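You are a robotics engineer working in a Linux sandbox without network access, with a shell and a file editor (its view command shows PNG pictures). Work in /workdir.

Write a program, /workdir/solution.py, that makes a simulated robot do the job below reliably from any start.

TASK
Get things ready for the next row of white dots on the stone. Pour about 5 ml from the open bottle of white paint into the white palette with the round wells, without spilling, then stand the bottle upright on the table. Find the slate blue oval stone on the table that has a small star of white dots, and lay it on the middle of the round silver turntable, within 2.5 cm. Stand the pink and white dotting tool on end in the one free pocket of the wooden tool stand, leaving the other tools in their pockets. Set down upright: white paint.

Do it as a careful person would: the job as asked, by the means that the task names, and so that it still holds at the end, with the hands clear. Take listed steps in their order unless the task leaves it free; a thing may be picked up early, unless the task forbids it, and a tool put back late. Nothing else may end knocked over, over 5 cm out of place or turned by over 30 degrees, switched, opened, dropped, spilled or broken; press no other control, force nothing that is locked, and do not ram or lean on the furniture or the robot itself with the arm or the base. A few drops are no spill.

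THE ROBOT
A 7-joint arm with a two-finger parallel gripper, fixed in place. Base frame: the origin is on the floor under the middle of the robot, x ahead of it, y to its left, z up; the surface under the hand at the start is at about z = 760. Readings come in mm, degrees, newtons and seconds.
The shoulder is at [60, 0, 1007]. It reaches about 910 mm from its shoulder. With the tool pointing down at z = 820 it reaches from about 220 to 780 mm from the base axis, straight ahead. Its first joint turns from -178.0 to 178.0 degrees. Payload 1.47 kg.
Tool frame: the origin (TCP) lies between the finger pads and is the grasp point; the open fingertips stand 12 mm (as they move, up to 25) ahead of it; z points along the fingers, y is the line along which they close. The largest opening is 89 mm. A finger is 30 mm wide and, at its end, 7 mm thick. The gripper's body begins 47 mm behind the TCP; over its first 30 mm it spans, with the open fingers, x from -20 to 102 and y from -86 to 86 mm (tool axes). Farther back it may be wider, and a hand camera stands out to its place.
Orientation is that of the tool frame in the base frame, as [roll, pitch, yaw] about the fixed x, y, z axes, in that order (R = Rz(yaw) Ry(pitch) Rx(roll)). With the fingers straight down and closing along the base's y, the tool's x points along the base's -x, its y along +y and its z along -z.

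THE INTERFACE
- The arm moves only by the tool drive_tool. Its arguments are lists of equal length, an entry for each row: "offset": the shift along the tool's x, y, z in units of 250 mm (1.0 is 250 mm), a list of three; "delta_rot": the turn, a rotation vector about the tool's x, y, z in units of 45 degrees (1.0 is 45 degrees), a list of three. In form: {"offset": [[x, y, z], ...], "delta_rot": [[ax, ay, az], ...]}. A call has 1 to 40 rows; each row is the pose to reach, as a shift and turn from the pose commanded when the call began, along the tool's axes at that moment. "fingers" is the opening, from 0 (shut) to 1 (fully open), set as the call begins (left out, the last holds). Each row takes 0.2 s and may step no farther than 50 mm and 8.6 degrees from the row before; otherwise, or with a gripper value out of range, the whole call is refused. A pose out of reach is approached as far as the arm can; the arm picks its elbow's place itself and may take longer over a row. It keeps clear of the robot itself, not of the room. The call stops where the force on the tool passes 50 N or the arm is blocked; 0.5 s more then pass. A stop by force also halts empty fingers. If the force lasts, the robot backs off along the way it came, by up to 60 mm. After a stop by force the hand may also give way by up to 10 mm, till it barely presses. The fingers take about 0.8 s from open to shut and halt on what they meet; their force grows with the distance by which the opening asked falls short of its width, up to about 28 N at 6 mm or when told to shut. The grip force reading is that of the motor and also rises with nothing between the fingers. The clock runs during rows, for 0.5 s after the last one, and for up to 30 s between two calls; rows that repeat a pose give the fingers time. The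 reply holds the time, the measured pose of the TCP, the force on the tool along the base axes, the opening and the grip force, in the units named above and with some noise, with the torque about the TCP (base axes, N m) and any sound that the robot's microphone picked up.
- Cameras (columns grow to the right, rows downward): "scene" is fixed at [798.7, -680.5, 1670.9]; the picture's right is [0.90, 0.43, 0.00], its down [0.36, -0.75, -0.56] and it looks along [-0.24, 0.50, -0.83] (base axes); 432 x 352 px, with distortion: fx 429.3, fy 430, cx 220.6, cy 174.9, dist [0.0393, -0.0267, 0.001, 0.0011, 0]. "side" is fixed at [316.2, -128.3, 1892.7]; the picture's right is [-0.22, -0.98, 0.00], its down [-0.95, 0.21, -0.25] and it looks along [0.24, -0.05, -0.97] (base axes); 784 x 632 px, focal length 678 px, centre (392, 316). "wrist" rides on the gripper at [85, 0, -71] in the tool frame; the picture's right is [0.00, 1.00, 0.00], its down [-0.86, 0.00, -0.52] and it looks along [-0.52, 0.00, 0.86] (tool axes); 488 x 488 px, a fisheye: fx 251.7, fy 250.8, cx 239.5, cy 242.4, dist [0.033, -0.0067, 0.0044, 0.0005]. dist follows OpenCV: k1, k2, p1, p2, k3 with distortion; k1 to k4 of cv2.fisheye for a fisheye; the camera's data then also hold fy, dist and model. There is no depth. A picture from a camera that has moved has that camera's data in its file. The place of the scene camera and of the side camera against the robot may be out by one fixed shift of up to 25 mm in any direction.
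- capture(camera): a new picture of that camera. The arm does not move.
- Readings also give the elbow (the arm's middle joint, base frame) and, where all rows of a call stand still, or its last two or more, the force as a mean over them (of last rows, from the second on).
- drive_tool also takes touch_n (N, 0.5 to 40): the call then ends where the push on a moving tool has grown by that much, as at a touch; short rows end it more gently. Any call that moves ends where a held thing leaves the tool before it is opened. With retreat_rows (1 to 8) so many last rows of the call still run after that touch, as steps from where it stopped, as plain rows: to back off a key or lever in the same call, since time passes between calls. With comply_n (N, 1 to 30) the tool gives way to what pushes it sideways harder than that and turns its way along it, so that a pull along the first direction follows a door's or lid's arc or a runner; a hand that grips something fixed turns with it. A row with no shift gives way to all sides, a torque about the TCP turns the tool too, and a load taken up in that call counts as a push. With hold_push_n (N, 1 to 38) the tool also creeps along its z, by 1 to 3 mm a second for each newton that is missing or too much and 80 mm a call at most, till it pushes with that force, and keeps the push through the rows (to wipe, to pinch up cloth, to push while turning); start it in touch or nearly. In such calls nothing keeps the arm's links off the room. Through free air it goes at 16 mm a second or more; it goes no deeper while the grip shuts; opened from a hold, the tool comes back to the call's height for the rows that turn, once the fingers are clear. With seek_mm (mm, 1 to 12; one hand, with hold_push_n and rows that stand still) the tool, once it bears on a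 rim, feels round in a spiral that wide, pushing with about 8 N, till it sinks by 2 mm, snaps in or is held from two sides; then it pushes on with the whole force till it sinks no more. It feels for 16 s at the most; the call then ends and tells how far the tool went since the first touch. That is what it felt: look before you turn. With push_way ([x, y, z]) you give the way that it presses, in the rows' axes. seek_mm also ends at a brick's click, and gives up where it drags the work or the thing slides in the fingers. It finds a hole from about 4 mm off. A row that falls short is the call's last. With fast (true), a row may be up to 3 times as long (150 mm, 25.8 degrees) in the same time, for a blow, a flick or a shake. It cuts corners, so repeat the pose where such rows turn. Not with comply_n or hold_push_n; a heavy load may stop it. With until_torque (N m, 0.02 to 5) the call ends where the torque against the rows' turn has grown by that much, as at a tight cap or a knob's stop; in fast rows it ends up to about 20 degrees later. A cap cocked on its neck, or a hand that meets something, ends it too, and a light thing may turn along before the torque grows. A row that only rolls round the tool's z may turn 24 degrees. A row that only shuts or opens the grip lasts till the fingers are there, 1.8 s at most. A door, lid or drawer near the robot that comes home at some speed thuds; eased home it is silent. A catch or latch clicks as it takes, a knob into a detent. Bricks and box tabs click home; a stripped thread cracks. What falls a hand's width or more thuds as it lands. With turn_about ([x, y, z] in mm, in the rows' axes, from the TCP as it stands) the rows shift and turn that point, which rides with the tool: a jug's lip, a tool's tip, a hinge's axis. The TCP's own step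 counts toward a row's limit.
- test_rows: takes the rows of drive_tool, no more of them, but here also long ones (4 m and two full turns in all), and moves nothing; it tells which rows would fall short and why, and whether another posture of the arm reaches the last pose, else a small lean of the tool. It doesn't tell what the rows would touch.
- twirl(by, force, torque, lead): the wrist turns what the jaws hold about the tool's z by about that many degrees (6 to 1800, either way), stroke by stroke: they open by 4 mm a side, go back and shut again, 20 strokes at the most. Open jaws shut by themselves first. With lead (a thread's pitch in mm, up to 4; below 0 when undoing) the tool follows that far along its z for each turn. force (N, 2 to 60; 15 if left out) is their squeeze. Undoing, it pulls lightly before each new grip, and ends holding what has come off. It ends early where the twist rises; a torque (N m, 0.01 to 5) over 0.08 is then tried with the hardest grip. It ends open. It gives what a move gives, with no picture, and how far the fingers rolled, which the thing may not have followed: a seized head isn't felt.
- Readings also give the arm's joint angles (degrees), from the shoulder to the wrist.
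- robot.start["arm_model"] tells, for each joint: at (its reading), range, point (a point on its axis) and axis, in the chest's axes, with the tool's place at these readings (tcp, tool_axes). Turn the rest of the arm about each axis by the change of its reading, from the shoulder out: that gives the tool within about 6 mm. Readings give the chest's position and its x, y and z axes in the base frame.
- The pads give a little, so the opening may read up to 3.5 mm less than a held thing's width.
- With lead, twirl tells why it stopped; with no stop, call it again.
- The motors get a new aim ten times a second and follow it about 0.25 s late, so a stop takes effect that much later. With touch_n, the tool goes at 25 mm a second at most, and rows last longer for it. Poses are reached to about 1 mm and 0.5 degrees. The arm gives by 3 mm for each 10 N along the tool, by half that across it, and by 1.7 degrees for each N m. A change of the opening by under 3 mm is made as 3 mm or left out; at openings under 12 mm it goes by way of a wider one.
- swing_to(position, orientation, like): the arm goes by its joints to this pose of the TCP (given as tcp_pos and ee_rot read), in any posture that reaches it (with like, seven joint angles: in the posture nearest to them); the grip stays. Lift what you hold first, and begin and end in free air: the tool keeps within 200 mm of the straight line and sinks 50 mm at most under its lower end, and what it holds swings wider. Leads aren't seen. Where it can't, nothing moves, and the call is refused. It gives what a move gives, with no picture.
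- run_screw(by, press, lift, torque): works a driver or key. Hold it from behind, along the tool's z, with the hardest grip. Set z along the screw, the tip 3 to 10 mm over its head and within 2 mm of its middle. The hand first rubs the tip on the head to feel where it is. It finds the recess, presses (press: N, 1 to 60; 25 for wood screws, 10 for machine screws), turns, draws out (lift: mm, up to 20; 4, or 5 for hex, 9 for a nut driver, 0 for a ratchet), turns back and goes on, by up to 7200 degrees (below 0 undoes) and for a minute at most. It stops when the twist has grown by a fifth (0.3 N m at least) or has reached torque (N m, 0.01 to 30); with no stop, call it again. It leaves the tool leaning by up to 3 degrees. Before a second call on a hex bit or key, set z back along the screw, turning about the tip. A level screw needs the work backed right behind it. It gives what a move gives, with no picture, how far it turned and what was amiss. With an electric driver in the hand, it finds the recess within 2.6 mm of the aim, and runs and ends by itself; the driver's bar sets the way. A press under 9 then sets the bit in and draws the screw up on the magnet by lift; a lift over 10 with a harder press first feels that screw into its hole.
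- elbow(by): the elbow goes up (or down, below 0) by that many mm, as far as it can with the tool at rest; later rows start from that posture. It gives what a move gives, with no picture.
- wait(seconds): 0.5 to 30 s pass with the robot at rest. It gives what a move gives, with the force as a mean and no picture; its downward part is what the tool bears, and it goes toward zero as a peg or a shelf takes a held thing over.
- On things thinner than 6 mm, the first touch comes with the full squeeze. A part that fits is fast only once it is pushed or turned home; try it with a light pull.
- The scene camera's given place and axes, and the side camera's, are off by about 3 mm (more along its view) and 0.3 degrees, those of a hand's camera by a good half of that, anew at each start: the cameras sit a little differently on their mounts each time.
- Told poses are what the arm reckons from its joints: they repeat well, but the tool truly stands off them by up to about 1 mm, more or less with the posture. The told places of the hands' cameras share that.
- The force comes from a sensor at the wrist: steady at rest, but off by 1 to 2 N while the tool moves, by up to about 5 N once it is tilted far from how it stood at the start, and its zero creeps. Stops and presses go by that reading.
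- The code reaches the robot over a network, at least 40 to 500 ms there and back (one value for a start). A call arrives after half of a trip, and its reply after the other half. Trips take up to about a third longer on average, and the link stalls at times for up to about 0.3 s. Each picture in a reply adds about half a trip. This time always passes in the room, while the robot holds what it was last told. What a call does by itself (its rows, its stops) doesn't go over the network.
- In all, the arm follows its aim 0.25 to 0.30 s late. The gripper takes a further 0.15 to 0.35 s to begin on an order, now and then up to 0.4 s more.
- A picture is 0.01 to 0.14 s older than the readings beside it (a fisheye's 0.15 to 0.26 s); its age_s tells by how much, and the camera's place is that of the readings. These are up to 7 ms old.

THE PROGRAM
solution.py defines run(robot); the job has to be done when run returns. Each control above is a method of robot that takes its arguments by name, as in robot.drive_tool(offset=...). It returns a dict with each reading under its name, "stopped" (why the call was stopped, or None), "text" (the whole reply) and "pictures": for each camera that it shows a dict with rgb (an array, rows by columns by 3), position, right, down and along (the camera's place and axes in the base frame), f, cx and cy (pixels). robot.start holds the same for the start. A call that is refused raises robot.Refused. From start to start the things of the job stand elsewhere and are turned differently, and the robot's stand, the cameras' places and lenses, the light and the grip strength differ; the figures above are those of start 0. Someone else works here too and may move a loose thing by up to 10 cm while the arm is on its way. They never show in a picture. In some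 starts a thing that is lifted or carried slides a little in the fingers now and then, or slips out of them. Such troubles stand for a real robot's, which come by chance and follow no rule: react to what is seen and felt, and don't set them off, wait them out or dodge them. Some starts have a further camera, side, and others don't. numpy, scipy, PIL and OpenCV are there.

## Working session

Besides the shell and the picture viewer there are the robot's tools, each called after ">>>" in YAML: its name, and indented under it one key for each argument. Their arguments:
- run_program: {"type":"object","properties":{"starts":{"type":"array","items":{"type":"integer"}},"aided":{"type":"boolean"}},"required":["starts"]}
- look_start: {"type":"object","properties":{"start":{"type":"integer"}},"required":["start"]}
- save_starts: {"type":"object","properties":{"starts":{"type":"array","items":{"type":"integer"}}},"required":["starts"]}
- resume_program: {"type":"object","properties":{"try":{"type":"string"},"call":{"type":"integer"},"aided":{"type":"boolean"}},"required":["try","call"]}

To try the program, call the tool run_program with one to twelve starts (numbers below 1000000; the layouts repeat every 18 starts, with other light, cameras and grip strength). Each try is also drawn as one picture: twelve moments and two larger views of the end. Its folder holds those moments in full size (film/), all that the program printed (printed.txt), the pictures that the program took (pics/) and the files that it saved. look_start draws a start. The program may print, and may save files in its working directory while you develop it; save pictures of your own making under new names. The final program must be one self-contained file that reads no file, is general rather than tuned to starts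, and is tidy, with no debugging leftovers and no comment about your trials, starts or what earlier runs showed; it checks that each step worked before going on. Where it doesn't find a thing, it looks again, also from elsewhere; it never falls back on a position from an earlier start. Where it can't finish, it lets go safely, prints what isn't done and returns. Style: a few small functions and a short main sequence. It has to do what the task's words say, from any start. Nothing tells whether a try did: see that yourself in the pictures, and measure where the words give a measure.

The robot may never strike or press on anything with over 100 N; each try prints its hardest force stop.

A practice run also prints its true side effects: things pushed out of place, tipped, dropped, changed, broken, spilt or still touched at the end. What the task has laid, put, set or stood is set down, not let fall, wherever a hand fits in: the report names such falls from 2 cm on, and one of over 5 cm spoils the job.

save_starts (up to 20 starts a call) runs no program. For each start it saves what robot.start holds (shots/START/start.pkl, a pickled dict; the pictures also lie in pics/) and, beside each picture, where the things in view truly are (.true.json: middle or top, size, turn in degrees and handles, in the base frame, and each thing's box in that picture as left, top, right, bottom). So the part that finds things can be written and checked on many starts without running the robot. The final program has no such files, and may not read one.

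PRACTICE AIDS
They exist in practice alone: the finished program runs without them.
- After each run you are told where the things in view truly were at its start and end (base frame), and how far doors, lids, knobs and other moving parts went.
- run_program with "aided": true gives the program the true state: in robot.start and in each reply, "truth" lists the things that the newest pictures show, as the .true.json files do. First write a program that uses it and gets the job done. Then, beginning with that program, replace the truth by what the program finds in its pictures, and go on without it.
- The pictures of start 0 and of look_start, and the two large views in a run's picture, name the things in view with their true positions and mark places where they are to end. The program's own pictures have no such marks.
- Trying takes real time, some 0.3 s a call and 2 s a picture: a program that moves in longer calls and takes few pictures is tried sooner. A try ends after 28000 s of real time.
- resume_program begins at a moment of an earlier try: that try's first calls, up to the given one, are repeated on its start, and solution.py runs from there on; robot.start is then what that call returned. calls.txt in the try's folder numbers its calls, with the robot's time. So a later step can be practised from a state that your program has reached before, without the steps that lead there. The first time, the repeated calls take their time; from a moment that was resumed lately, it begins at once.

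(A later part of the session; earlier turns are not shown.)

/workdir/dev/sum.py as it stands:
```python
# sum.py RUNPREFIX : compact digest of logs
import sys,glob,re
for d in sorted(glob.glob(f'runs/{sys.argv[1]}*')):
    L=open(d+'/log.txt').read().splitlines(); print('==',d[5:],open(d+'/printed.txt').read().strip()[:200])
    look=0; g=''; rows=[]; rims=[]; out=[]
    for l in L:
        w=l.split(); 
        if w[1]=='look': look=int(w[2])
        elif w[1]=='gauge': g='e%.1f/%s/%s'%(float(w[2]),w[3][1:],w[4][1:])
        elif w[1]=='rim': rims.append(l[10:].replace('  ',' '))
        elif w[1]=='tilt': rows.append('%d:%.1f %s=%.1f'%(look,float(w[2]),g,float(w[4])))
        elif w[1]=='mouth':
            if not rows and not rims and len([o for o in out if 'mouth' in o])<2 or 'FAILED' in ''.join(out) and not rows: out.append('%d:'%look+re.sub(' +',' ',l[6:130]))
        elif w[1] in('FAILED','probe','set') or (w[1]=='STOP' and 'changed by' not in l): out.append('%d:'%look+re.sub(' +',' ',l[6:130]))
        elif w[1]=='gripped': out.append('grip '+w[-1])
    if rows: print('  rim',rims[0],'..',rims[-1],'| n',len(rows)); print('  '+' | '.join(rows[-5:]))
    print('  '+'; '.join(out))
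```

>>> run_program:
  starts: [1010,1012,1014,1015,1017,1013,1021,1022,1023,1024,1025,1026]

```text
start 1010: the program ran to its end; ended at 316 s after 171 calls; force stops 0; side effects: none; picture: runs/035_start1010/film.png
truly, at the start (base frame, mm): white paint bottle middle [261.0, 107.0, 810.0], turned 114.0 degrees; paint palette middle [711.0, 56.0, 767.0], turned -167.0 degrees; craft table top [620.0, -50.0, 760.0], turned -90.0 degrees; slate blue oval stone middle [511.0, -38.0, 770.0], turned -87.0 degrees; turntable top top [580.0, -320.0, 793.0], turned -90.0 degrees; pink and white dotting tool middle [703.0, -106.0, 766.0], turned 4.0 degrees; free tool stand pocket top [862.0, -158.0, 768.0], turned -90.0 degrees; turntable plate middle [580.0, -320.0, 788.0], turned to -0.0 degrees (shut 0.0, open 360.0); cotton swab middle [641.0, -235.0, 762.0], turned -100.0 degrees; cotton swab middle [663.0, -235.0, 762.0], turned -93.0 degrees; cotton swab middle [685.0, -235.0, 762.0], turned -86.0 degrees; paper towel middle [638.0, -38.0, 760.0], its own corners [[507.0, 111.0, 760.0], [489.0, -169.0, 760.0], [769.0, -187.0, 760.0], [787.0, 93.0, 760.0]], 100% lying open; black round stone middle [550.0, -480.0, 770.0], turned -82.0 degrees; rinsing water cup middle [750.0, -285.0, 798.0], turned -90.0 degrees
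truly, at the end (base frame, mm): white paint bottle middle [260.0, 106.0, 810.0], turned 106.0 degrees; paint palette middle [712.0, 55.0, 767.0], turned -167.0 degrees; craft table top [620.0, -50.0, 760.0], turned -90.0 degrees; slate blue oval stone middle [579.0, -320.0, 802.0], turned -121.0 degrees; turntable top top [580.0, -320.0, 793.0], turned -90.0 degrees; pink and white dotting tool middle [865.0, -160.0, 836.0], turned -29.0 degrees; free tool stand pocket top [862.0, -158.0, 768.0], turned -90.0 degrees; paint bottle cap middle [410.0, 200.0, 767.0], turned -90.0 degrees; blue paint pot middle [610.0, 200.0, 774.0], turned -90.0 degrees; paper towel middle [638.0, -38.0, 760.0], its own corners [[507.0, 111.0, 760.0], [488.0, -168.0, 760.0], [768.0, -187.0, 760.0], [787.0, 92.0, 760.0]], 100% lying open; small mixing cup middle [545.0, 295.0, 780.0], turned -90.0 degrees; work lamp head middle [860.0, -3.0, 1171.0], turned to -0.0 degrees (shut -40.0, open 40.0); paint bottle cap middle [750.0, 240.0, 856.0], turned -105.0 degrees; pink pot lid middle [650.0, 285.0, 784.0], turned -90.0 degrees; pink paint pot middle [650.0, 285.0, 773.0], turned -90.0 degrees
truly, parts that move: turntable plate turns from 0 (shut) to 360 (open) degrees: -0 at the start, -0 to -0 on the way, -0 at the end; work lamp head turns from -40 (shut) to 40 (open) degrees: -0 at the start, -0 to -0 on the way, -0 at the end

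start 1012: the program ran to its end; ended at 276 s after 155 calls; force stops 0; side effects: none; picture: runs/035_start1012/film.png
truly, at the start (base frame, mm): white paint bottle middle [335.0, 228.0, 810.0], turned -78.0 degrees; paint palette middle [725.0, 61.0, 767.0], turned 84.0 degrees; craft table top [620.0, -50.0, 760.0], turned -90.0 degrees; slate blue oval stone middle [531.0, -38.0, 770.0], turned -87.0 degrees; turntable top top [580.0, -320.0, 793.0], turned -90.0 degrees; pink and white dotting tool middle [703.0, -106.0, 766.0], turned 4.0 degrees; free tool stand pocket top [862.0, -158.0, 768.0], turned -90.0 degrees; paint bottle cap middle [410.0, 200.0, 767.0], turned -90.0 degrees; paper towel middle [638.0, -38.0, 760.0], its own corners [[507.0, 110.0, 760.0], [489.0, -169.0, 760.0], [769.0, -187.0, 760.0], [787.0, 93.0, 760.0]], 100% lying open
truly, at the end (base frame, mm): white paint bottle middle [335.0, 228.0, 810.0], turned -79.0 degrees; paint palette middle [725.0, 61.0, 767.0], turned 84.0 degrees; craft table top [620.0, -50.0, 760.0], turned -90.0 degrees; slate blue oval stone middle [580.0, -320.0, 802.0], turned -119.0 degrees; turntable top top [580.0, -320.0, 793.0], turned -89.0 degrees; pink and white dotting tool middle [865.0, -160.0, 836.0], turned -36.0 degrees; free tool stand pocket top [862.0, -158.0, 768.0], turned -90.0 degrees; paint bottle cap middle [410.0, 200.0, 767.0], turned -90.0 degrees; blue paint pot middle [610.0, 200.0, 774.0], turned -90.0 degrees; paper towel middle [638.0, -38.0, 760.0], its own corners [[507.0, 111.0, 760.0], [489.0, -168.0, 760.0], [768.0, -187.0, 760.0], [787.0, 93.0, 760.0]], 100% lying open; small mixing cup middle [545.0, 295.0, 780.0], turned -90.0 degrees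; work lamp head middle [860.0, -3.0, 1171.0], turned to -0.0 degrees (shut -40.0, open 40.0); paint bottle cap middle [750.0, 240.0, 856.0], turned -105.0 degrees; pink pot lid middle [650.0, 285.0, 784.0], turned -90.0 degrees; pink paint pot middle [650.0, 285.0, 773.0], turned -90.0 degrees
truly, parts that move: work lamp head turns from -40 (shut) to 40 (open) degrees: -0 at the start, -0 to -0 on the way, -0 at the end; turntable plate turns from 0 (shut) to 360 (open) degrees: -0 at the start, -0 to 0.8 on the way, 0.8 at the end

start 1014: the program ran to its end; ended at 271 s after 165 calls; force stops 0; side effects: none; picture: runs/035_start1014/film.png
truly, at the start (base frame, mm): white paint bottle middle [238.0, 85.0, 810.0], turned 101.0 degrees; paint palette middle [752.0, 202.0, 767.0], turned -69.0 degrees; craft table top [620.0, 100.0, 760.0], turned -90.0 degrees; slate blue oval stone middle [517.0, 194.0, 770.0], turned -87.0 degrees; turntable top top [580.0, -170.0, 793.0], turned -90.0 degrees; pink and white dotting tool middle [703.0, 44.0, 766.0], turned 4.0 degrees; free tool stand pocket top [862.0, -8.0, 768.0], turned -90.0 degrees; black round stone middle [550.0, -330.0, 770.0], turned -82.0 degrees; teal oval stone middle [545.0, -430.0, 769.0], turned -10.0 degrees; turntable plate middle [580.0, -170.0, 788.0], turned to -0.0 degrees (shut 0.0, open 360.0); varnish brush middle [625.0, -400.0, 765.0], turned 91.0 degrees; painting turntable middle [580.0, -170.0, 770.0], turned -90.0 degrees; purple mandala stone middle [550.0, -555.0, 769.0], turned -100.0 degrees
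truly, at the end (base frame, mm): white paint bottle middle [238.0, 85.0, 810.0], turned 101.0 degrees; paint palette middle [752.0, 202.0, 767.0], turned -69.0 degrees; craft table top [620.0, 100.0, 760.0], turned -90.0 degrees; slate blue oval stone middle [579.0, -170.0, 802.0], turned -108.0 degrees; turntable top top [580.0, -170.0, 793.0], turned -90.0 degrees; pink and white dotting tool middle [866.0, -11.0, 835.0], turned -32.0 degrees; free tool stand pocket top [862.0, -8.0, 768.0], turned -90.0 degrees; paper towel middle [638.0, 112.0, 760.0], its own corners [[507.0, 260.0, 760.0], [489.0, -19.0, 760.0], [769.0, -37.0, 760.0], [787.0, 243.0, 760.0]], 100% lying open; turntable plate middle [580.0, -170.0, 788.0], turned to -0.2 degrees (shut 0.0, open 360.0); cotton swab middle [641.0, -85.0, 762.0], turned -100.0 degrees; work lamp head middle [860.0, 147.0, 1171.0], turned to -0.0 degrees (shut -40.0, open 40.0); cotton swab middle [663.0, -85.0, 762.0], turned -93.0 degrees; painting turntable middle [580.0, -170.0, 770.0], turned -90.0 degrees; paint bottle cap middle [410.0, 350.0, 767.0], turned -90.0 degrees; cotton swab middle [685.0, -85.0, 762.0], turned -86.0 degrees
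truly, parts that move: turntable plate turns from 0 (shut) to 360 (open) degrees: -0 at the start, -0.2 to 0.3 on the way, -0.2 at the end; work lamp head turns from -40 (shut) to 40 (open) degrees: -0 at the start, -0 to -0 on the way, -0 at the end
Not done: pour_paint (the paint is poured, but the bottle does not stand upright).

start 1015: the program ran to its end; ended at 454 s after 224 calls; force stops 0; side effects: none; picture: runs/035_start1015/film.png
truly, at the start (base frame, mm): white paint bottle middle [434.0, 166.0, 810.0], turned 71.0 degrees; paint palette middle [618.0, 272.0, 767.0], turned 49.0 degrees; craft table top [620.0, 150.0, 760.0], turned -90.0 degrees; slate blue oval stone middle [766.0, 263.0, 770.0], turned -87.0 degrees; turntable top top [580.0, -120.0, 793.0], turned -90.0 degrees; pink and white dotting tool middle [703.0, 94.0, 766.0], turned 4.0 degrees; free tool stand pocket top [862.0, 42.0, 768.0], turned -90.0 degrees; paint bottle cap middle [410.0, 400.0, 767.0], turned -90.0 degrees; small mixing cup middle [545.0, 495.0, 780.0], turned -90.0 degrees; blue paint pot middle [610.0, 400.0, 774.0], turned -90.0 degrees; paper towel middle [638.0, 162.0, 760.0], its own corners [[507.0, 310.0, 760.0], [489.0, 31.0, 760.0], [769.0, 13.0, 760.0], [787.0, 293.0, 760.0]], 100% lying open
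truly, at the end (base frame, mm): white paint bottle middle [431.0, 173.0, 810.0], turned 84.0 degrees; paint palette middle [618.0, 272.0, 767.0], turned 49.0 degrees; craft table top [620.0, 150.0, 760.0], turned -90.0 degrees; slate blue oval stone middle [581.0, -120.0, 802.0], turned -103.0 degrees; turntable top top [580.0, -120.0, 793.0], turned -89.0 degrees; pink and white dotting tool middle [864.0, 40.0, 836.0], turned -34.0 degrees; free tool stand pocket top [862.0, 42.0, 768.0], turned -90.0 degrees; turntable plate middle [580.0, -120.0, 788.0], turned to 1.1 degrees (shut 0.0, open 360.0); paper towel middle [638.0, 162.0, 760.0], its own corners [[507.0, 311.0, 760.0], [489.0, 31.0, 760.0], [768.0, 13.0, 760.0], [786.0, 292.0, 760.0]], 100% lying open; cotton swab middle [641.0, -35.0, 762.0], turned -100.0 degrees; painting turntable middle [580.0, -120.0, 770.0], turned -90.0 degrees; cotton swab middle [663.0, -35.0, 762.0], turned -93.0 degrees; cotton swab middle [685.0, -35.0, 762.0], turned -86.0 degrees; work lamp head middle [860.0, 197.0, 1171.0], turned to -0.0 degrees (shut -40.0, open 40.0)
truly, parts that move: turntable plate turns from 0 (shut) to 360 (open) degrees: -0 at the start, -0 to 1.1 on the way, 1.1 at the end; work lamp head turns from -40 (shut) to 40 (open) degrees: -0 at the start, -0 to -0 on the way, -0 at the end; dial turns from 0 (shut) to 355 (open) degrees: 0 at the start, 0 to 0 on the way, 0 at the end

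start 1017: the program ran to its end; ended at 324 s after 184 calls; force stops 0; side effects: none; picture: runs/035_start1017/film.png
truly, at the start (base frame, mm): white paint bottle middle [461.0, 548.0, 810.0], turned 165.0 degrees; paint palette middle [542.0, 266.0, 767.0], turned -103.0 degrees; craft table top [620.0, 250.0, 760.0], turned -90.0 degrees; slate blue oval stone middle [521.0, 402.0, 769.0], turned -87.0 degrees; turntable top top [580.0, -20.0, 793.0], turned -90.0 degrees; pink and white dotting tool middle [703.0, 194.0, 766.0], turned 4.0 degrees; free tool stand pocket top [862.0, 142.0, 768.0], turned -90.0 degrees; turntable plate middle [580.0, -20.0, 788.0], turned to -0.0 degrees (shut 0.0, open 360.0); black round stone middle [550.0, -180.0, 770.0], turned -82.0 degrees; cotton swab middle [641.0, 65.0, 762.0], turned -100.0 degrees; cotton swab middle [663.0, 65.0, 762.0], turned -93.0 degrees; cotton swab middle [685.0, 65.0, 762.0], turned -86.0 degrees; teal oval stone middle [545.0, -280.0, 769.0], turned -10.0 degrees; varnish brush middle [625.0, -250.0, 765.0], turned 91.0 degrees; rinsing water cup middle [750.0, 15.0, 798.0], turned -90.0 degrees
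truly, at the end (base frame, mm): white paint bottle middle [461.0, 552.0, 810.0], turned 173.0 degrees; paint palette middle [542.0, 266.0, 767.0], turned -103.0 degrees; craft table top [620.0, 250.0, 760.0], turned -90.0 degrees; slate blue oval stone middle [580.0, -19.0, 802.0], turned -90.0 degrees; turntable top top [580.0, -20.0, 793.0], turned -89.0 degrees; pink and white dotting tool middle [865.0, 142.0, 836.0], turned -4.0 degrees; free tool stand pocket top [863.0, 143.0, 768.0], turned -90.0 degrees; turntable plate middle [580.0, -20.0, 788.0], turned to 1.5 degrees (shut 0.0, open 360.0); cotton swab middle [641.0, 65.0, 762.0], turned -100.0 degrees; cotton swab middle [663.0, 65.0, 762.0], turned -93.0 degrees; cotton swab middle [685.0, 65.0, 762.0], turned -86.0 degrees; black round stone middle [550.0, -180.0, 770.0], turned -82.0 degrees; rinsing water cup middle [750.0, 15.0, 798.0], turned -90.0 degrees; paper towel middle [638.0, 262.0, 760.0], its own corners [[507.0, 410.0, 760.0], [489.0, 131.0, 760.0], [769.0, 113.0, 760.0], [787.0, 392.0, 760.0]], 100% lying open
truly, parts that move: turntable plate turns from 0 (shut) to 360 (open) degrees: -0 at the start, -0.8 to 1.5 on the way, 1.5 at the end
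Not done: pour_paint (the paint is poured, but the bottle does not stand upright).

start 1013: the program ran to its end; ended at 280 s after 183 calls; force stops 0; side effects: something was spilt; picture: runs/035_start1013/film.png
truly, at the start (base frame, mm): white paint bottle middle [368.0, 210.0, 810.0], turned 5.0 degrees; paint palette middle [563.0, 359.0, 766.0], turned -176.0 degrees; craft table top [670.0, 200.0, 760.0], turned -90.0 degrees; slate blue oval stone middle [710.0, 342.0, 770.0], turned -87.0 degrees; turntable top top [630.0, -70.0, 793.0], turned -90.0 degrees; pink and white dotting tool middle [753.0, 144.0, 766.0], turned 4.0 degrees; free tool stand pocket top [912.0, 92.0, 768.0], turned -90.0 degrees; turntable plate middle [630.0, -70.0, 788.0], turned to -0.0 degrees (shut 0.0, open 360.0); painting turntable middle [630.0, -70.0, 770.0], turned -90.0 degrees; cotton swab middle [691.0, 15.0, 762.0], turned -100.0 degrees; cotton swab middle [713.0, 15.0, 762.0], turned -93.0 degrees; cotton swab middle [735.0, 15.0, 762.0], turned -86.0 degrees; paper towel middle [688.0, 212.0, 760.0], its own corners [[557.0, 360.0, 760.0], [540.0, 81.0, 760.0], [819.0, 63.0, 760.0], [837.0, 343.0, 760.0]], 100% lying open; rinsing water cup middle [800.0, -35.0, 798.0], turned -90.0 degrees; black round stone middle [600.0, -230.0, 770.0], turned -82.0 degrees; right table drawer middle [469.0, -180.0, 659.0], slid to 0.0 (shut 0.0, open 320.0)
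truly, at the end (base frame, mm): white paint bottle middle [367.0, 209.0, 810.0], turned 6.0 degrees; paint palette middle [563.0, 359.0, 766.0], turned -176.0 degrees; craft table top [670.0, 200.0, 760.0], turned -90.0 degrees; slate blue oval stone middle [631.0, -69.0, 802.0], turned -98.0 degrees; turntable top top [630.0, -70.0, 793.0], turned -90.0 degrees; pink and white dotting tool middle [914.0, 90.0, 836.0], turned -65.0 degrees; free tool stand pocket top [912.0, 92.0, 768.0], turned -90.0 degrees; turntable plate middle [630.0, -70.0, 788.0], turned to -0.1 degrees (shut 0.0, open 360.0); painting turntable middle [630.0, -70.0, 770.0], turned -90.0 degrees; cotton swab middle [691.0, 15.0, 762.0], turned -100.0 degrees; cotton swab middle [713.0, 15.0, 762.0], turned -93.0 degrees; paper towel middle [688.0, 212.0, 760.0], its own corners [[557.0, 360.0, 760.0], [540.0, 81.0, 760.0], [819.0, 63.0, 760.0], [837.0, 343.0, 760.0]], 100% lying open; cotton swab middle [735.0, 15.0, 762.0], turned -86.0 degrees
truly, parts that move: turntable plate turns from 0 (shut) to 360 (open) degrees: -0 at the start, -0.1 to -0 on the way, -0.1 at the end; right table drawer slides from 0 (shut) to 320 (open) mm: 0 at the start, 0 to 0 on the way, 0 at the end

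start 1021: the program ran to its end; ended at 258 s after 165 calls; force stops 0; side effects: none; picture: runs/035_start1021/film.png
truly, at the start (base frame, mm): white paint bottle middle [266.0, 280.0, 810.0], turned -39.0 degrees; paint palette middle [620.0, 328.0, 767.0], turned -61.0 degrees; craft table top [620.0, 200.0, 760.0], turned -90.0 degrees; slate blue oval stone middle [528.0, 116.0, 770.0], turned -87.0 degrees; turntable top top [580.0, -70.0, 793.0], turned -90.0 degrees; pink and white dotting tool middle [703.0, 144.0, 766.0], turned 4.0 degrees; free tool stand pocket top [862.0, 92.0, 768.0], turned -90.0 degrees; turntable plate middle [580.0, -70.0, 788.0], turned to -0.0 degrees (shut 0.0, open 360.0); cotton swab middle [641.0, 15.0, 762.0], turned -100.0 degrees; cotton swab middle [663.0, 15.0, 762.0], turned -93.0 degrees; cotton swab middle [685.0, 15.0, 762.0], turned -86.0 degrees; black round stone middle [550.0, -230.0, 770.0], turned -82.0 degrees; paper towel middle [638.0, 212.0, 760.0], its own corners [[507.0, 360.0, 760.0], [490.0, 81.0, 760.0], [769.0, 63.0, 760.0], [787.0, 343.0, 760.0]], 100% lying open
truly, at the end (base frame, mm): white paint bottle middle [265.0, 279.0, 810.0], turned -39.0 degrees; paint palette middle [620.0, 328.0, 767.0], turned -61.0 degrees; craft table top [620.0, 200.0, 760.0], turned -90.0 degrees; slate blue oval stone middle [580.0, -70.0, 802.0], turned -99.0 degrees; turntable top top [580.0, -70.0, 793.0], turned -90.0 degrees; pink and white dotting tool middle [864.0, 91.0, 836.0], turned -18.0 degrees; free tool stand pocket top [862.0, 92.0, 768.0], turned -90.0 degrees; turntable plate middle [580.0, -70.0, 788.0], turned to -0.1 degrees (shut 0.0, open 360.0); cotton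 swab middle [641.0, 15.0, 762.0], turned -100.0 degrees; cotton swab middle [663.0, 15.0, 762.0], turned -93.0 degrees; paper towel middle [638.0, 212.0, 760.0], its own corners [[507.0, 361.0, 760.0], [489.0, 81.0, 760.0], [768.0, 63.0, 760.0], [787.0, 342.0, 760.0]], 100% lying open; cotton swab middle [685.0, 15.0, 762.0], turned -86.0 degrees; rinsing water cup middle [750.0, -35.0, 798.0], turned -90.0 degrees; work lamp head middle [860.0, 247.0, 1171.0], turned to -0.0 degrees (shut -40.0, open 40.0)
truly, parts that move: turntable plate turns from 0 (shut) to 360 (open) degrees: -0 at the start, -0.1 to -0 on the way, -0.1 at the end; work lamp head turns from -40 (shut) to 40 (open) degrees: -0 at the start, -0 to -0 on the way, -0 at the end

start 1022: the program ran to its end; ended at 300 s after 188 calls; force stops 0; side effects: none; picture: runs/035_start1022/film.png
truly, at the start (base frame, mm): white paint bottle middle [360.0, 503.0, 810.0], turned -47.0 degrees; paint palette middle [579.0, 312.0, 767.0], turned -29.0 degrees; craft table top [670.0, 200.0, 760.0], turned -90.0 degrees; slate blue oval stone middle [727.0, 267.0, 770.0], turned -87.0 degrees; turntable top top [630.0, -70.0, 793.0], turned -90.0 degrees; pink and white dotting tool middle [753.0, 144.0, 766.0], turned 4.0 degrees; free tool stand pocket top [912.0, 92.0, 768.0], turned -90.0 degrees; turntable plate middle [630.0, -70.0, 788.0], turned to -0.0 degrees (shut 0.0, open 360.0); painting turntable middle [630.0, -70.0, 770.0], turned -90.0 degrees; paper towel middle [688.0, 212.0, 760.0], its own corners [[557.0, 360.0, 760.0], [540.0, 81.0, 760.0], [819.0, 63.0, 760.0], [837.0, 343.0, 760.0]], 100% lying open; cotton swab middle [691.0, 15.0, 762.0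], turned -100.0 degrees; cotton swab middle [713.0, 15.0, 762.0], turned -93.0 degrees; cotton swab middle [735.0, 15.0, 762.0], turned -86.0 degrees; paint bottle cap middle [460.0, 450.0, 767.0], turned -90.0 degrees
truly, at the end (base frame, mm): white paint bottle middle [361.0, 503.0, 810.0], turned -47.0 degrees; paint palette middle [579.0, 312.0, 767.0], turned -29.0 degrees; craft table top [670.0, 200.0, 760.0], turned -90.0 degrees; slate blue oval stone middle [630.0, -71.0, 802.0], turned -97.0 degrees; turntable top top [630.0, -70.0, 793.0], turned -91.0 degrees; pink and white dotting tool middle [910.0, 93.0, 836.0], turned 165.0 degrees; free tool stand pocket top [913.0, 91.0, 768.0], turned -90.0 degrees; turntable plate middle [630.0, -70.0, 788.0], turned to -0.8 degrees (shut 0.0, open 360.0); cotton swab middle [691.0, 15.0, 762.0], turned -100.0 degrees; cotton swab middle [713.0, 15.0, 762.0], turned -93.0 degrees; paper towel middle [688.0, 212.0, 760.0], its own corners [[557.0, 360.0, 760.0], [540.0, 81.0, 760.0], [819.0, 63.0, 760.0], [837.0, 343.0, 760.0]], 100% lying open; cotton swab middle [735.0, 15.0, 762.0], turned -86.0 degrees
truly, parts that move: turntable plate turns from 0 (shut) to 360 (open) degrees: -0 at the start, -0.8 to -0 on the way, -0.8 at the end; left table drawer slides from 0 (shut) to 320 (open) mm: 0 at the start, 0 to 0 on the way, 0 at the end; work lamp head turns from -40 (shut) to 40 (open) degrees: -0 at the start, -0 to -0 on the way, -0 at the end
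Not done: pour_paint (the paint is poured, but the bottle does not stand upright).

start 1023: the program ran to its end; ended at 268 s after 198 calls; force stops 0; side effects: something was spilt; picture: runs/035_start1023/film.png
truly, at the start (base frame, mm): white paint bottle middle [432.0, 476.0, 810.0], turned -111.0 degrees; paint palette middle [777.0, 274.0, 767.0], turned -97.0 degrees; craft table top [620.0, 150.0, 760.0], turned -90.0 degrees; slate blue oval stone middle [571.0, 194.0, 770.0], turned -87.0 degrees; turntable top top [580.0, -120.0, 793.0], turned -90.0 degrees; pink and white dotting tool middle [703.0, 94.0, 766.0], turned 4.0 degrees; free tool stand pocket top [862.0, 42.0, 768.0], turned -90.0 degrees; paint bottle cap middle [410.0, 400.0, 767.0], turned -90.0 degrees; small mixing cup middle [545.0, 495.0, 780.0], turned -90.0 degrees; blue paint pot middle [610.0, 400.0, 774.0], turned -90.0 degrees; pink pot lid middle [650.0, 485.0, 784.0], turned -90.0 degrees; bare oval cement stone middle [550.0, 610.0, 769.0], turned -102.0 degrees; pink paint pot middle [650.0, 485.0, 773.0], turned -90.0 degrees; wooden stirring stick middle [603.0, 570.0, 761.0], turned -94.0 degrees; paint bottle cap middle [750.0, 440.0, 856.0], turned -105.0 degrees
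truly, at the end (base frame, mm): white paint bottle middle [433.0, 477.0, 810.0], turned -102.0 degrees; paint palette middle [777.0, 274.0, 767.0], turned -97.0 degrees; craft table top [620.0, 150.0, 760.0], turned -90.0 degrees; slate blue oval stone middle [581.0, -120.0, 802.0], turned -102.0 degrees; turntable top top [580.0, -120.0, 793.0], turned -91.0 degrees; pink and white dotting tool middle [860.0, 40.0, 836.0], turned -128.0 degrees; free tool stand pocket top [862.0, 42.0, 768.0], turned -90.0 degrees; turntable plate middle [580.0, -120.0, 788.0], turned to -0.7 degrees (shut 0.0, open 360.0); paper towel middle [638.0, 162.0, 760.0], its own corners [[507.0, 310.0, 760.0], [490.0, 31.0, 760.0], [769.0, 14.0, 760.0], [787.0, 293.0, 760.0]], 100% lying open; cotton swab middle [641.0, -35.0, 762.0], turned -100.0 degrees; cotton swab middle [663.0, -35.0, 762.0], turned -93.0 degrees; cotton swab middle [685.0, -35.0, 762.0], turned -86.0 degrees; work lamp head middle [860.0, 197.0, 1171.0], turned to -0.0 degrees (shut -40.0, open 40.0)
truly, parts that move: turntable plate turns from 0 (shut) to 360 (open) degrees: -0 at the start, -0.7 to -0 on the way, -0.7 at the end; work lamp head turns from -40 (shut) to 40 (open) degrees: -0 at the start, -0 to -0 on the way, -0 at the end

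start 1024: the program ran to its end; ended at 273 s after 152 calls; force stops 0; side effects: none; picture: runs/035_start1024/film.png
truly, at the start (base frame, mm): white paint bottle middle [346.0, 342.0, 810.0], turned -4.0 degrees; paint palette middle [745.0, 231.0, 767.0], turned -165.0 degrees; craft table top [670.0, 100.0, 760.0], turned -90.0 degrees; slate blue oval stone middle [608.0, 191.0, 770.0], turned -87.0 degrees; turntable top top [630.0, -170.0, 793.0], turned -90.0 degrees; pink and white dotting tool middle [753.0, 44.0, 766.0], turned 4.0 degrees; free tool stand pocket top [912.0, -8.0, 768.0], turned -90.0 degrees; black round stone middle [600.0, -330.0, 770.0], turned -82.0 degrees; turntable plate middle [630.0, -170.0, 788.0], turned to -0.0 degrees (shut 0.0, open 360.0); teal oval stone middle [595.0, -430.0, 769.0], turned -10.0 degrees; painting turntable middle [630.0, -170.0, 770.0], turned -90.0 degrees; varnish brush middle [675.0, -400.0, 765.0], turned 91.0 degrees; right table drawer middle [469.0, -280.0, 659.0], slid to 0.0 (shut 0.0, open 320.0); purple mandala stone middle [600.0, -555.0, 769.0], turned -100.0 degrees; cotton swab middle [691.0, -85.0, 762.0], turned -100.0 degrees; cotton swab middle [713.0, -85.0, 762.0], turned -93.0 degrees
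truly, at the end (base frame, mm): white paint bottle middle [347.0, 342.0, 810.0], turned -4.0 degrees; paint palette middle [745.0, 231.0, 767.0], turned -165.0 degrees; craft table top [670.0, 100.0, 760.0], turned -90.0 degrees; slate blue oval stone middle [631.0, -171.0, 802.0], turned -106.0 degrees; turntable top top [630.0, -170.0, 793.0], turned -91.0 degrees; pink and white dotting tool middle [914.0, -10.0, 836.0], turned -45.0 degrees; free tool stand pocket top [912.0, -8.0, 768.0], turned -90.0 degrees; paper towel middle [688.0, 112.0, 760.0], its own corners [[557.0, 261.0, 760.0], [539.0, -18.0, 760.0], [818.0, -37.0, 760.0], [837.0, 243.0, 760.0]], 100% lying open; turntable plate middle [630.0, -170.0, 788.0], turned to -0.9 degrees (shut 0.0, open 360.0); paint bottle cap middle [460.0, 350.0, 767.0], turned -90.0 degrees; cotton swab middle [691.0, -85.0, 762.0], turned -100.0 degrees; painting turntable middle [630.0, -170.0, 770.0], turned -90.0 degrees
truly, parts that move: turntable plate turns from 0 (shut) to 360 (open) degrees: -0 at the start, -0.9 to 0.1 on the way, -0.9 at the end; right table drawer slides from 0 (shut) to 320 (open) mm: 0 at the start, 0 to 0 on the way, 0 at the end; left table drawer slides from 0 (shut) to 320 (open) mm: 0 at the start, 0 to 0 on the way, 0 at the end; work lamp head turns from -40 (shut) to 40 (open) degrees: -0 at the start, -0 to -0 on the way, -0 at the end

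start 1025: the program ran to its end; ended at 255 s after 150 calls; force stops 0; side effects: none; picture: runs/035_start1025/film.png
truly, at the start (base frame, mm): white paint bottle middle [279.0, 410.0, 810.0], turned -54.0 degrees; paint palette middle [760.0, 172.0, 767.0], turned 161.0 degrees; craft table top [620.0, 100.0, 760.0], turned -90.0 degrees; slate blue oval stone middle [742.0, -11.0, 770.0], turned -87.0 degrees; turntable top top [580.0, -170.0, 793.0], turned -90.0 degrees; pink and white dotting tool middle [703.0, 44.0, 766.0], turned 4.0 degrees; free tool stand pocket top [862.0, -8.0, 768.0], turned -90.0 degrees; turntable plate middle [580.0, -170.0, 788.0], turned to -0.0 degrees (shut 0.0, open 360.0); black round stone middle [550.0, -330.0, 770.0], turned -82.0 degrees; teal oval stone middle [545.0, -430.0, 769.0], turned -10.0 degrees; cotton swab middle [641.0, -85.0, 762.0], turned -100.0 degrees; varnish brush middle [625.0, -400.0, 765.0], turned 91.0 degrees; cotton swab middle [663.0, -85.0, 762.0], turned -93.0 degrees; cotton swab middle [685.0, -85.0, 762.0], turned -86.0 degrees; rinsing water cup middle [750.0, -135.0, 798.0], turned -90.0 degrees
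truly, at the end (base frame, mm): white paint bottle middle [280.0, 410.0, 810.0], turned -44.0 degrees; paint palette middle [759.0, 172.0, 767.0], turned 162.0 degrees; craft table top [620.0, 100.0, 760.0], turned -90.0 degrees; slate blue oval stone middle [580.0, -171.0, 802.0], turned -108.0 degrees; turntable top top [580.0, -170.0, 793.0], turned -90.0 degrees; pink and white dotting tool middle [863.0, -11.0, 836.0], turned -77.0 degrees; free tool stand pocket top [862.0, -8.0, 768.0], turned -90.0 degrees; paper towel middle [638.0, 111.0, 760.0], its own corners [[507.0, 260.0, 760.0], [490.0, -20.0, 760.0], [769.0, -37.0, 760.0], [787.0, 242.0, 760.0]], 100% lying open; turntable plate middle [580.0, -170.0, 788.0], turned to -0.1 degrees (shut 0.0, open 360.0); cotton swab middle [641.0, -85.0, 762.0], turned -100.0 degrees; work lamp head middle [860.0, 147.0, 1171.0], turned to -0.0 degrees (shut -40.0, open 40.0); cotton swab middle [663.0, -85.0, 762.0], turned -93.0 degrees; paint bottle cap middle [410.0, 350.0, 767.0], turned -90.0 degrees; cotton swab middle [685.0, -85.0, 762.0], turned -86.0 degrees
truly, parts that move: turntable plate turns from 0 (shut) to 360 (open) degrees: -0 at the start, -0.1 to 0.5 on the way, -0.1 at the end; work lamp head turns from -40 (shut) to 40 (open) degrees: -0 at the start, -0 to -0 on the way, -0 at the end

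start 1026: the program ran to its end; ended at 271 s after 157 calls; force stops 0; side effects: none; picture: runs/035_start1026/film.png
truly, at the start (base frame, mm): white paint bottle middle [279.0, 112.0, 810.0], turned 57.0 degrees; paint palette middle [766.0, -8.0, 766.0], turned 37.0 degrees; craft table top [620.0, -150.0, 760.0], turned -90.0 degrees; slate blue oval stone middle [622.0, -18.0, 770.0], turned -87.0 degrees; turntable top top [580.0, -420.0, 793.0], turned -90.0 degrees; pink and white dotting tool middle [703.0, -206.0, 766.0], turned 4.0 degrees; free tool stand pocket top [862.0, -258.0, 768.0], turned -90.0 degrees; paint bottle cap middle [410.0, 100.0, 767.0], turned -90.0 degrees; small mixing cup middle [545.0, 195.0, 780.0], turned -90.0 degrees; bare oval cement stone middle [550.0, 310.0, 769.0], turned -102.0 degrees; wooden stirring stick middle [603.0, 270.0, 761.0], turned -94.0 degrees; rough round cement cast middle [555.0, 410.0, 770.0], turned -60.0 degrees; pink pot lid middle [650.0, 185.0, 784.0], turned -90.0 degrees; teal pot lid middle [665.0, 260.0, 784.0], turned -90.0 degrees; blue paint pot middle [610.0, 100.0, 774.0], turned -90.0 degrees; pink paint pot middle [650.0, 185.0, 773.0], turned -90.0 degrees
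truly, at the end (base frame, mm): white paint bottle middle [280.0, 111.0, 810.0], turned 45.0 degrees; paint palette middle [766.0, -8.0, 766.0], turned 37.0 degrees; craft table top [620.0, -150.0, 760.0], turned -90.0 degrees; slate blue oval stone middle [581.0, -421.0, 802.0], turned -128.0 degrees; turntable top top [580.0, -420.0, 793.0], turned -89.0 degrees; pink and white dotting tool middle [864.0, -258.0, 836.0], turned 12.0 degrees; free tool stand pocket top [862.0, -258.0, 768.0], turned -90.0 degrees; paint bottle cap middle [410.0, 100.0, 767.0], turned -90.0 degrees; small mixing cup middle [545.0, 195.0, 780.0], turned -90.0 degrees; blue paint pot middle [610.0, 100.0, 774.0], turned -90.0 degrees; pink pot lid middle [650.0, 185.0, 784.0], turned -90.0 degrees; paint bottle cap middle [750.0, 140.0, 856.0], turned -105.0 degrees; pink paint pot middle [650.0, 185.0, 773.0], turned -90.0 degrees; bare oval cement stone middle [550.0, 310.0, 769.0], turned -102.0 degrees; wooden stirring stick middle [603.0, 270.0, 761.0], turned -94.0 degrees; teal pot lid middle [665.0, 260.0, 784.0], turned -90.0 degrees
truly, parts that move: dial turns from 0 (shut) to 355 (open) degrees: 0 at the start, 0 to 0 on the way, 0 at the end; work lamp head turns from -40 (shut) to 40 (open) degrees: -0 at the start, -0 to -0 on the way, -0 at the end; turntable plate turns from 0 (shut) to 360 (open) degrees: -0 at the start, -0 to 1.1 on the way, 1.1 at the end; swab box lid turns from 0 (shut) to 115 (open) degrees: -0 at the start, -0 to -0 on the way, -0 at the end
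```

```bash
cd /workdir && python dev/sum.py 035 | cut -c1-900
```

```text
== 035_start1010 
  rim [ 0.37 -0.69 0. ] 0.89 .. [-0.38 0.07 0. ] 0.74 | n 38
  43:90.4 e8.0/.52/.39=0.0 | 44:90.8 e8.0/.49/.41=0.0 | 45:91.3 e8.0/.77/.66=0.0 | 46:91.7 e13.1/.99/.90=2.5 | 47:91.7 e15.6/.97/.84=5.0
  grip 34.10; 7:mouth [-0.52 0.46 -0.48] 0.99; 9:mouth [ 0.25 -0.55 0.42] 0.87; 47:set down [ 0.1 -0.6 0. ]; grip 52.80; 53:set down [ 0.34 -0.35 0.22]; grip 9.60; 61:probe [0. 0.] 27.08; 62:probe [-1.46 1.06] 45.68
== 035_start1012 
  rim [0.94 1.01 0. ] 0.82 .. [0.47 1.54 0. ] 0.77 | n 34
  37:88.6 e11.1/.84/.82=2.4 | 38:88.6 e11.6/.94/.68=2.5 | 39:89.0 e13.6/.79/.82=4.0 | 40:89.0 e13.9/.76/.83=4.3 | 41:89.5 e13.5/.91/.88=4.6
  grip 33.10; 5:mouth [0.34 0.17 0.5 ] 0.99; 7:mouth [-0.29 -0.99 1.13] 0.83; 41:set down [-0.1 -0.2 0.3]; grip 52.80; 47:set down [-0.49 -0.48 0.92]; grip 9.60; 55:probe [0. 0.] 44.41
== 035_start1013 
  rim [-0.63 1.55 0. ] 0.60 .. [-0.32 1.5  0. ] 0.77 | n 47
  51:93.5 e11.0/.71/.24=0.3 | 52:94.0 e11.6/.72/.30=0.7 | 53:94.4 e11.6/.70/.28=0.7 | 54:94.9 e13.5/.72/.80=3.2 | 55:94.9 e21.0/.63/.38=5.7
  grip 32.80; 6:mouth [-0.14 0.32 -0.17] 0.99; 8:mouth [-1.03 -0.01 0.44] 0.92; 55:set down [ 0.4 -0.4 0.4]; grip 52.80; 61:set down [-0.04 0.91 1.6 ]; grip 9.60; 69:probe [0. 0.] 45.47
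== 035_start1014 Not done: pour_paint (the paint is poured, but the bottle does not stand upright).
  rim [0.98 0.55 0. ] 0.81 .. [0.92 0.86 0. ] 0.85 | n 37
  40:89.9 e11.5/.89/.78=2.6 | 41:89.9 e12.7/.96/.79=3.3 | 42:89.9 e13.5/.83/.81=3.9 | 43:89.9 e13.6/.79/.89=4.2 | 44:90.4 e14.8/.82/.93=5.2
  grip 34.00; 5:mouth [ 0.48 -0.31 0.07] 0.79; 7:mouth [ 0.38 -0.33 -0.23] 0.94; 44:set down [-0.1 0.4 0.2]; 45:FAILED the paint is poured, but the bottle does not stand upright; grip 52.80; 50:set down [ 0.29 -0.44 1.12]; grip 9.70; 58:probe [0. 0.] 27.99; 59:probe [-1.62 0.78] 46.59
== 035_start1015 
  rim [1.77 1.08 0. ] 0.86 .. [1.24 0.43 0. ] 0.70 | n 35
  55:89.0 e9.9/.95/.61=0.0 | 56:89.5 e10.9/.86/.72=1.8 | 57:89.5 e12.9/.90/.83=3.5 | 58:89.5 e13.0/.86/.83=3.8 | 59:89.9 e14.4/.93/.96=4.8
  grip 33.80; 5:mouth [ 0.18 0.08 -22.4 ] 1.00; 5:FAILED the bottle has slid in the fingers; 5:set down [-0.3 0.3 21.5]; grip 33.50; 10:mouth [ 0.32 0.21 -0.2 ] 1.00; 11:FAILED the palette is no longer where it was seen; 11:set down [ 0.6 0.4 -0.2]; grip 33.50; 16:mouth [0.43 0.15 0.06] 1.00; 17:FAILED the palette is no longer where it was seen; 17:set down [ 0. -0.6 0.2]; grip 33.10; 22:mouth [ 0.86 0.39 -0.06] 1.00; 24:mouth [-2.66 -0.27 2.38] 0.70; 25:mouth [-4.32 -0.53 5.77] 0.56; 59:set down [-0.5 -0.4 0.9]; grip 52.90; 65:set down [-0.06 -0.38 1.3 ]; grip 9.70; 73:probe [0. 0.] 43.89
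== 035_start1017 Not done: pour_paint (the paint is poured, but the bottle does not stand upright).
  rim [ 0.79 -0.12 0. ] 0.83 .. [ 0.88 -0.2  0. ] 0.96 | n 33
  39:88.1 e10.9/.96/.71=1.8 | 40:88.1 e12.5/.93/.86=3.2 | 41:88.1 e12.8/.83/.88=3.5 | 42:88.6 e13.6/.98/.97=4.0 | 43:89.0 e14.7/.97/.96=5.1
  grip 33.70; 8:mouth [-0.6 0.17 0.38] 0.99; 10:mouth [-2.01 -0.3 1.02] 0.89; 43:set down [0.3 1. 0.2]; 44:FAILED the paint is poured, but the bottle does not stand upright; grip 52.80; 50:set down [0.81 0.43 1.71]; grip 9.70; 58:probe [0. 0.] 26.16; 59:probe [-1.74 0.46] 26.16; 60:probe [1.27 1.27] 24.86; 61:probe [ 0.47 -1.74] 26.16; 62:probe [ 1.74 -0.46] 25.96; 63:probe [-0.47 1.74] 26.16; 64:probe [-1.27 -1.27] 44.66
== 035_start1021 
  rim [0.75 1.18 0. ] 0.82 .. [0.43 0.87 0. ] 0.85 | n 39
  42:90.8 e11.8/.90/.83=2.8 | 43:90.8 e12.3/.82/.75=3.1 | 44:91.3 e13.3/.94/.86=3.7 | 45:91.3 e13.5/.95/.95=4.0 | 46:91.7 e14.5/.95/.98=4.9
  grip 34.00; 5:mouth [0.13 0.48 0.87] 0.69; 7:mouth [-0.75 0.08 0.84] 0.76; 46:set down [0.2 0.1 0.1]; grip 52.80; 52:set down [0.49 0.33 1.32]; grip 9.60; 60:probe [0. 0.] 44.54
== 035_start1022 Not done: pour_paint (the paint is poured, but the bottle does not stand upright).
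  rim [0.25 0.92 0. ] 0.87 .. [0.43 0.75 0. ] 0.88 | n 38
  44:90.4 e11.8/.97/.77=2.8 | 45:90.4 e12.7/.75/.90=3.3 | 46:90.4 e12.8/.88/.96=3.6 | 47:90.8 e13.8/.96/.94=4.2 | 48:90.8 e14.6/.95/.84=5.0
  grip 33.90; 8:mouth [0.16 0.09 0.24] 0.99; 10:mouth [-0.32 -0.65 0.53] 0.69; 48:set down [0.4 0.1 0.2]; 49:FAILED the paint is poured, but the bottle does not stand upright; grip 52.80; 54:set down [ 0.23 -0.22 3.2 ]; grip 9.60; 62:probe [0. 0.] 27.21; 63:probe [-1.7 0.58] 27.31; 64:probe [1.36 1.18] 27.21; 65:probe [ 0.35 -1.77] 26.71; 66:probe [ 1.7 -0.58] 27.11; 67:probe [-0.35 1.77] 45.51
== 035_start1023 
  rim [0.09 0.48 0. ] 0.64 .. [-0.29 -0.71 0. ] 0.86 | n 49
  59:95.3 e15.1/.71/.71=2.8 | 60:95.3 e16.9/.41/.76=3.1 | 61:95.8 e22.2/.40/.74=3.4 | 62:96.2 e22.4/.43/.71=3.7 | 63:96.7 e23.0/.74/.70=6.2
  grip 33.90; 12:mouth [ 0.1 -0.21 0.3 ] 0.98; 14:mouth [-2.08 -0.79 1.19] 0.94; 63:set down [ 0.4 0.6 -0.2]; grip 52.80; 69:set down [0.55 0.81 1.16]; grip 9.40; 77:probe [0. 0.] 45.12
== 035_start1024 
  rim [-0.74 1.72 0. ] 0.80 .. [0.07 1.57 0. ] 0.84 | n 29
  36:85.9 e12.0/.87/.90=2.9 | 37:85.9 e13.1/.95/.84=3.6 | 38:85.9 e13.5/.92/.86=3.9 | 39:86.3 e13.6/.83/.88=4.2 | 40:86.8 e14.8/.72/.91=5.2
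  grip 33.60; 9:mouth [-1.34 0.25 2.43] 0.84; 11:mouth [-0.56 -0.78 1.27] 0.59; 40:set down [ 0.5 -0.3 0.1]; grip 52.80; 46:set down [ 0.83 -0.28 0.99]; grip 9.40; 54:probe [0. 0.] 44.16
== 035_start1025 
  rim [0.11 0.51 0. ] 0.82 .. [0.24 1.04 0. ] 0.77 | n 30
  33:85.9 e14.3/.77/.36=2.6 | 34:86.3 e15.2/.74/.37=3.5 | 35:86.3 e16.0/.61/.33=4.1 | 36:86.3 e13.7/.42/.32=4.4 | 37:86.8 e16.1/.77/.23=4.7
  grip 34.00; 5:mouth [-0.77 0.4 2.17] 0.76; 7:mouth [-0.86 -0.38 0.49] 0.92; 37:set down [0.5 0.4 0.5]; grip 52.70; 43:set down [ 0.41 -0.54 0.4 ]; grip 9.70; 51:probe [0. 0.] 27.19; 52:probe [-1.62 0.77] 45.99
== 035_start1026 
  rim [0.92 1.68 0. ] 0.70 .. [0.79 1.6 0. ] 0.86 | n 35
  38:89.0 e11.9/.96/.76=2.9 | 39:89.0 e13.1/.83/.80=3.6 | 40:89.0 e13.3/.77/.94=3.9 | 41:89.5 e14.1/.67/.96=4.5 | 42:89.5 e15.3/.84/.96=5.7
  grip 34.00; 5:mouth [ 0.56 -0.3 -0.02] 0.99; 7:mouth [-1.74 -0.68 0.69] 0.86; 42:set down [ 0. -0.1 -0.2]; grip 52.80; 48:set down [ 0.74 -0.17 1.35]; grip 9.60; 56:probe [0. 0.] 43.15
```

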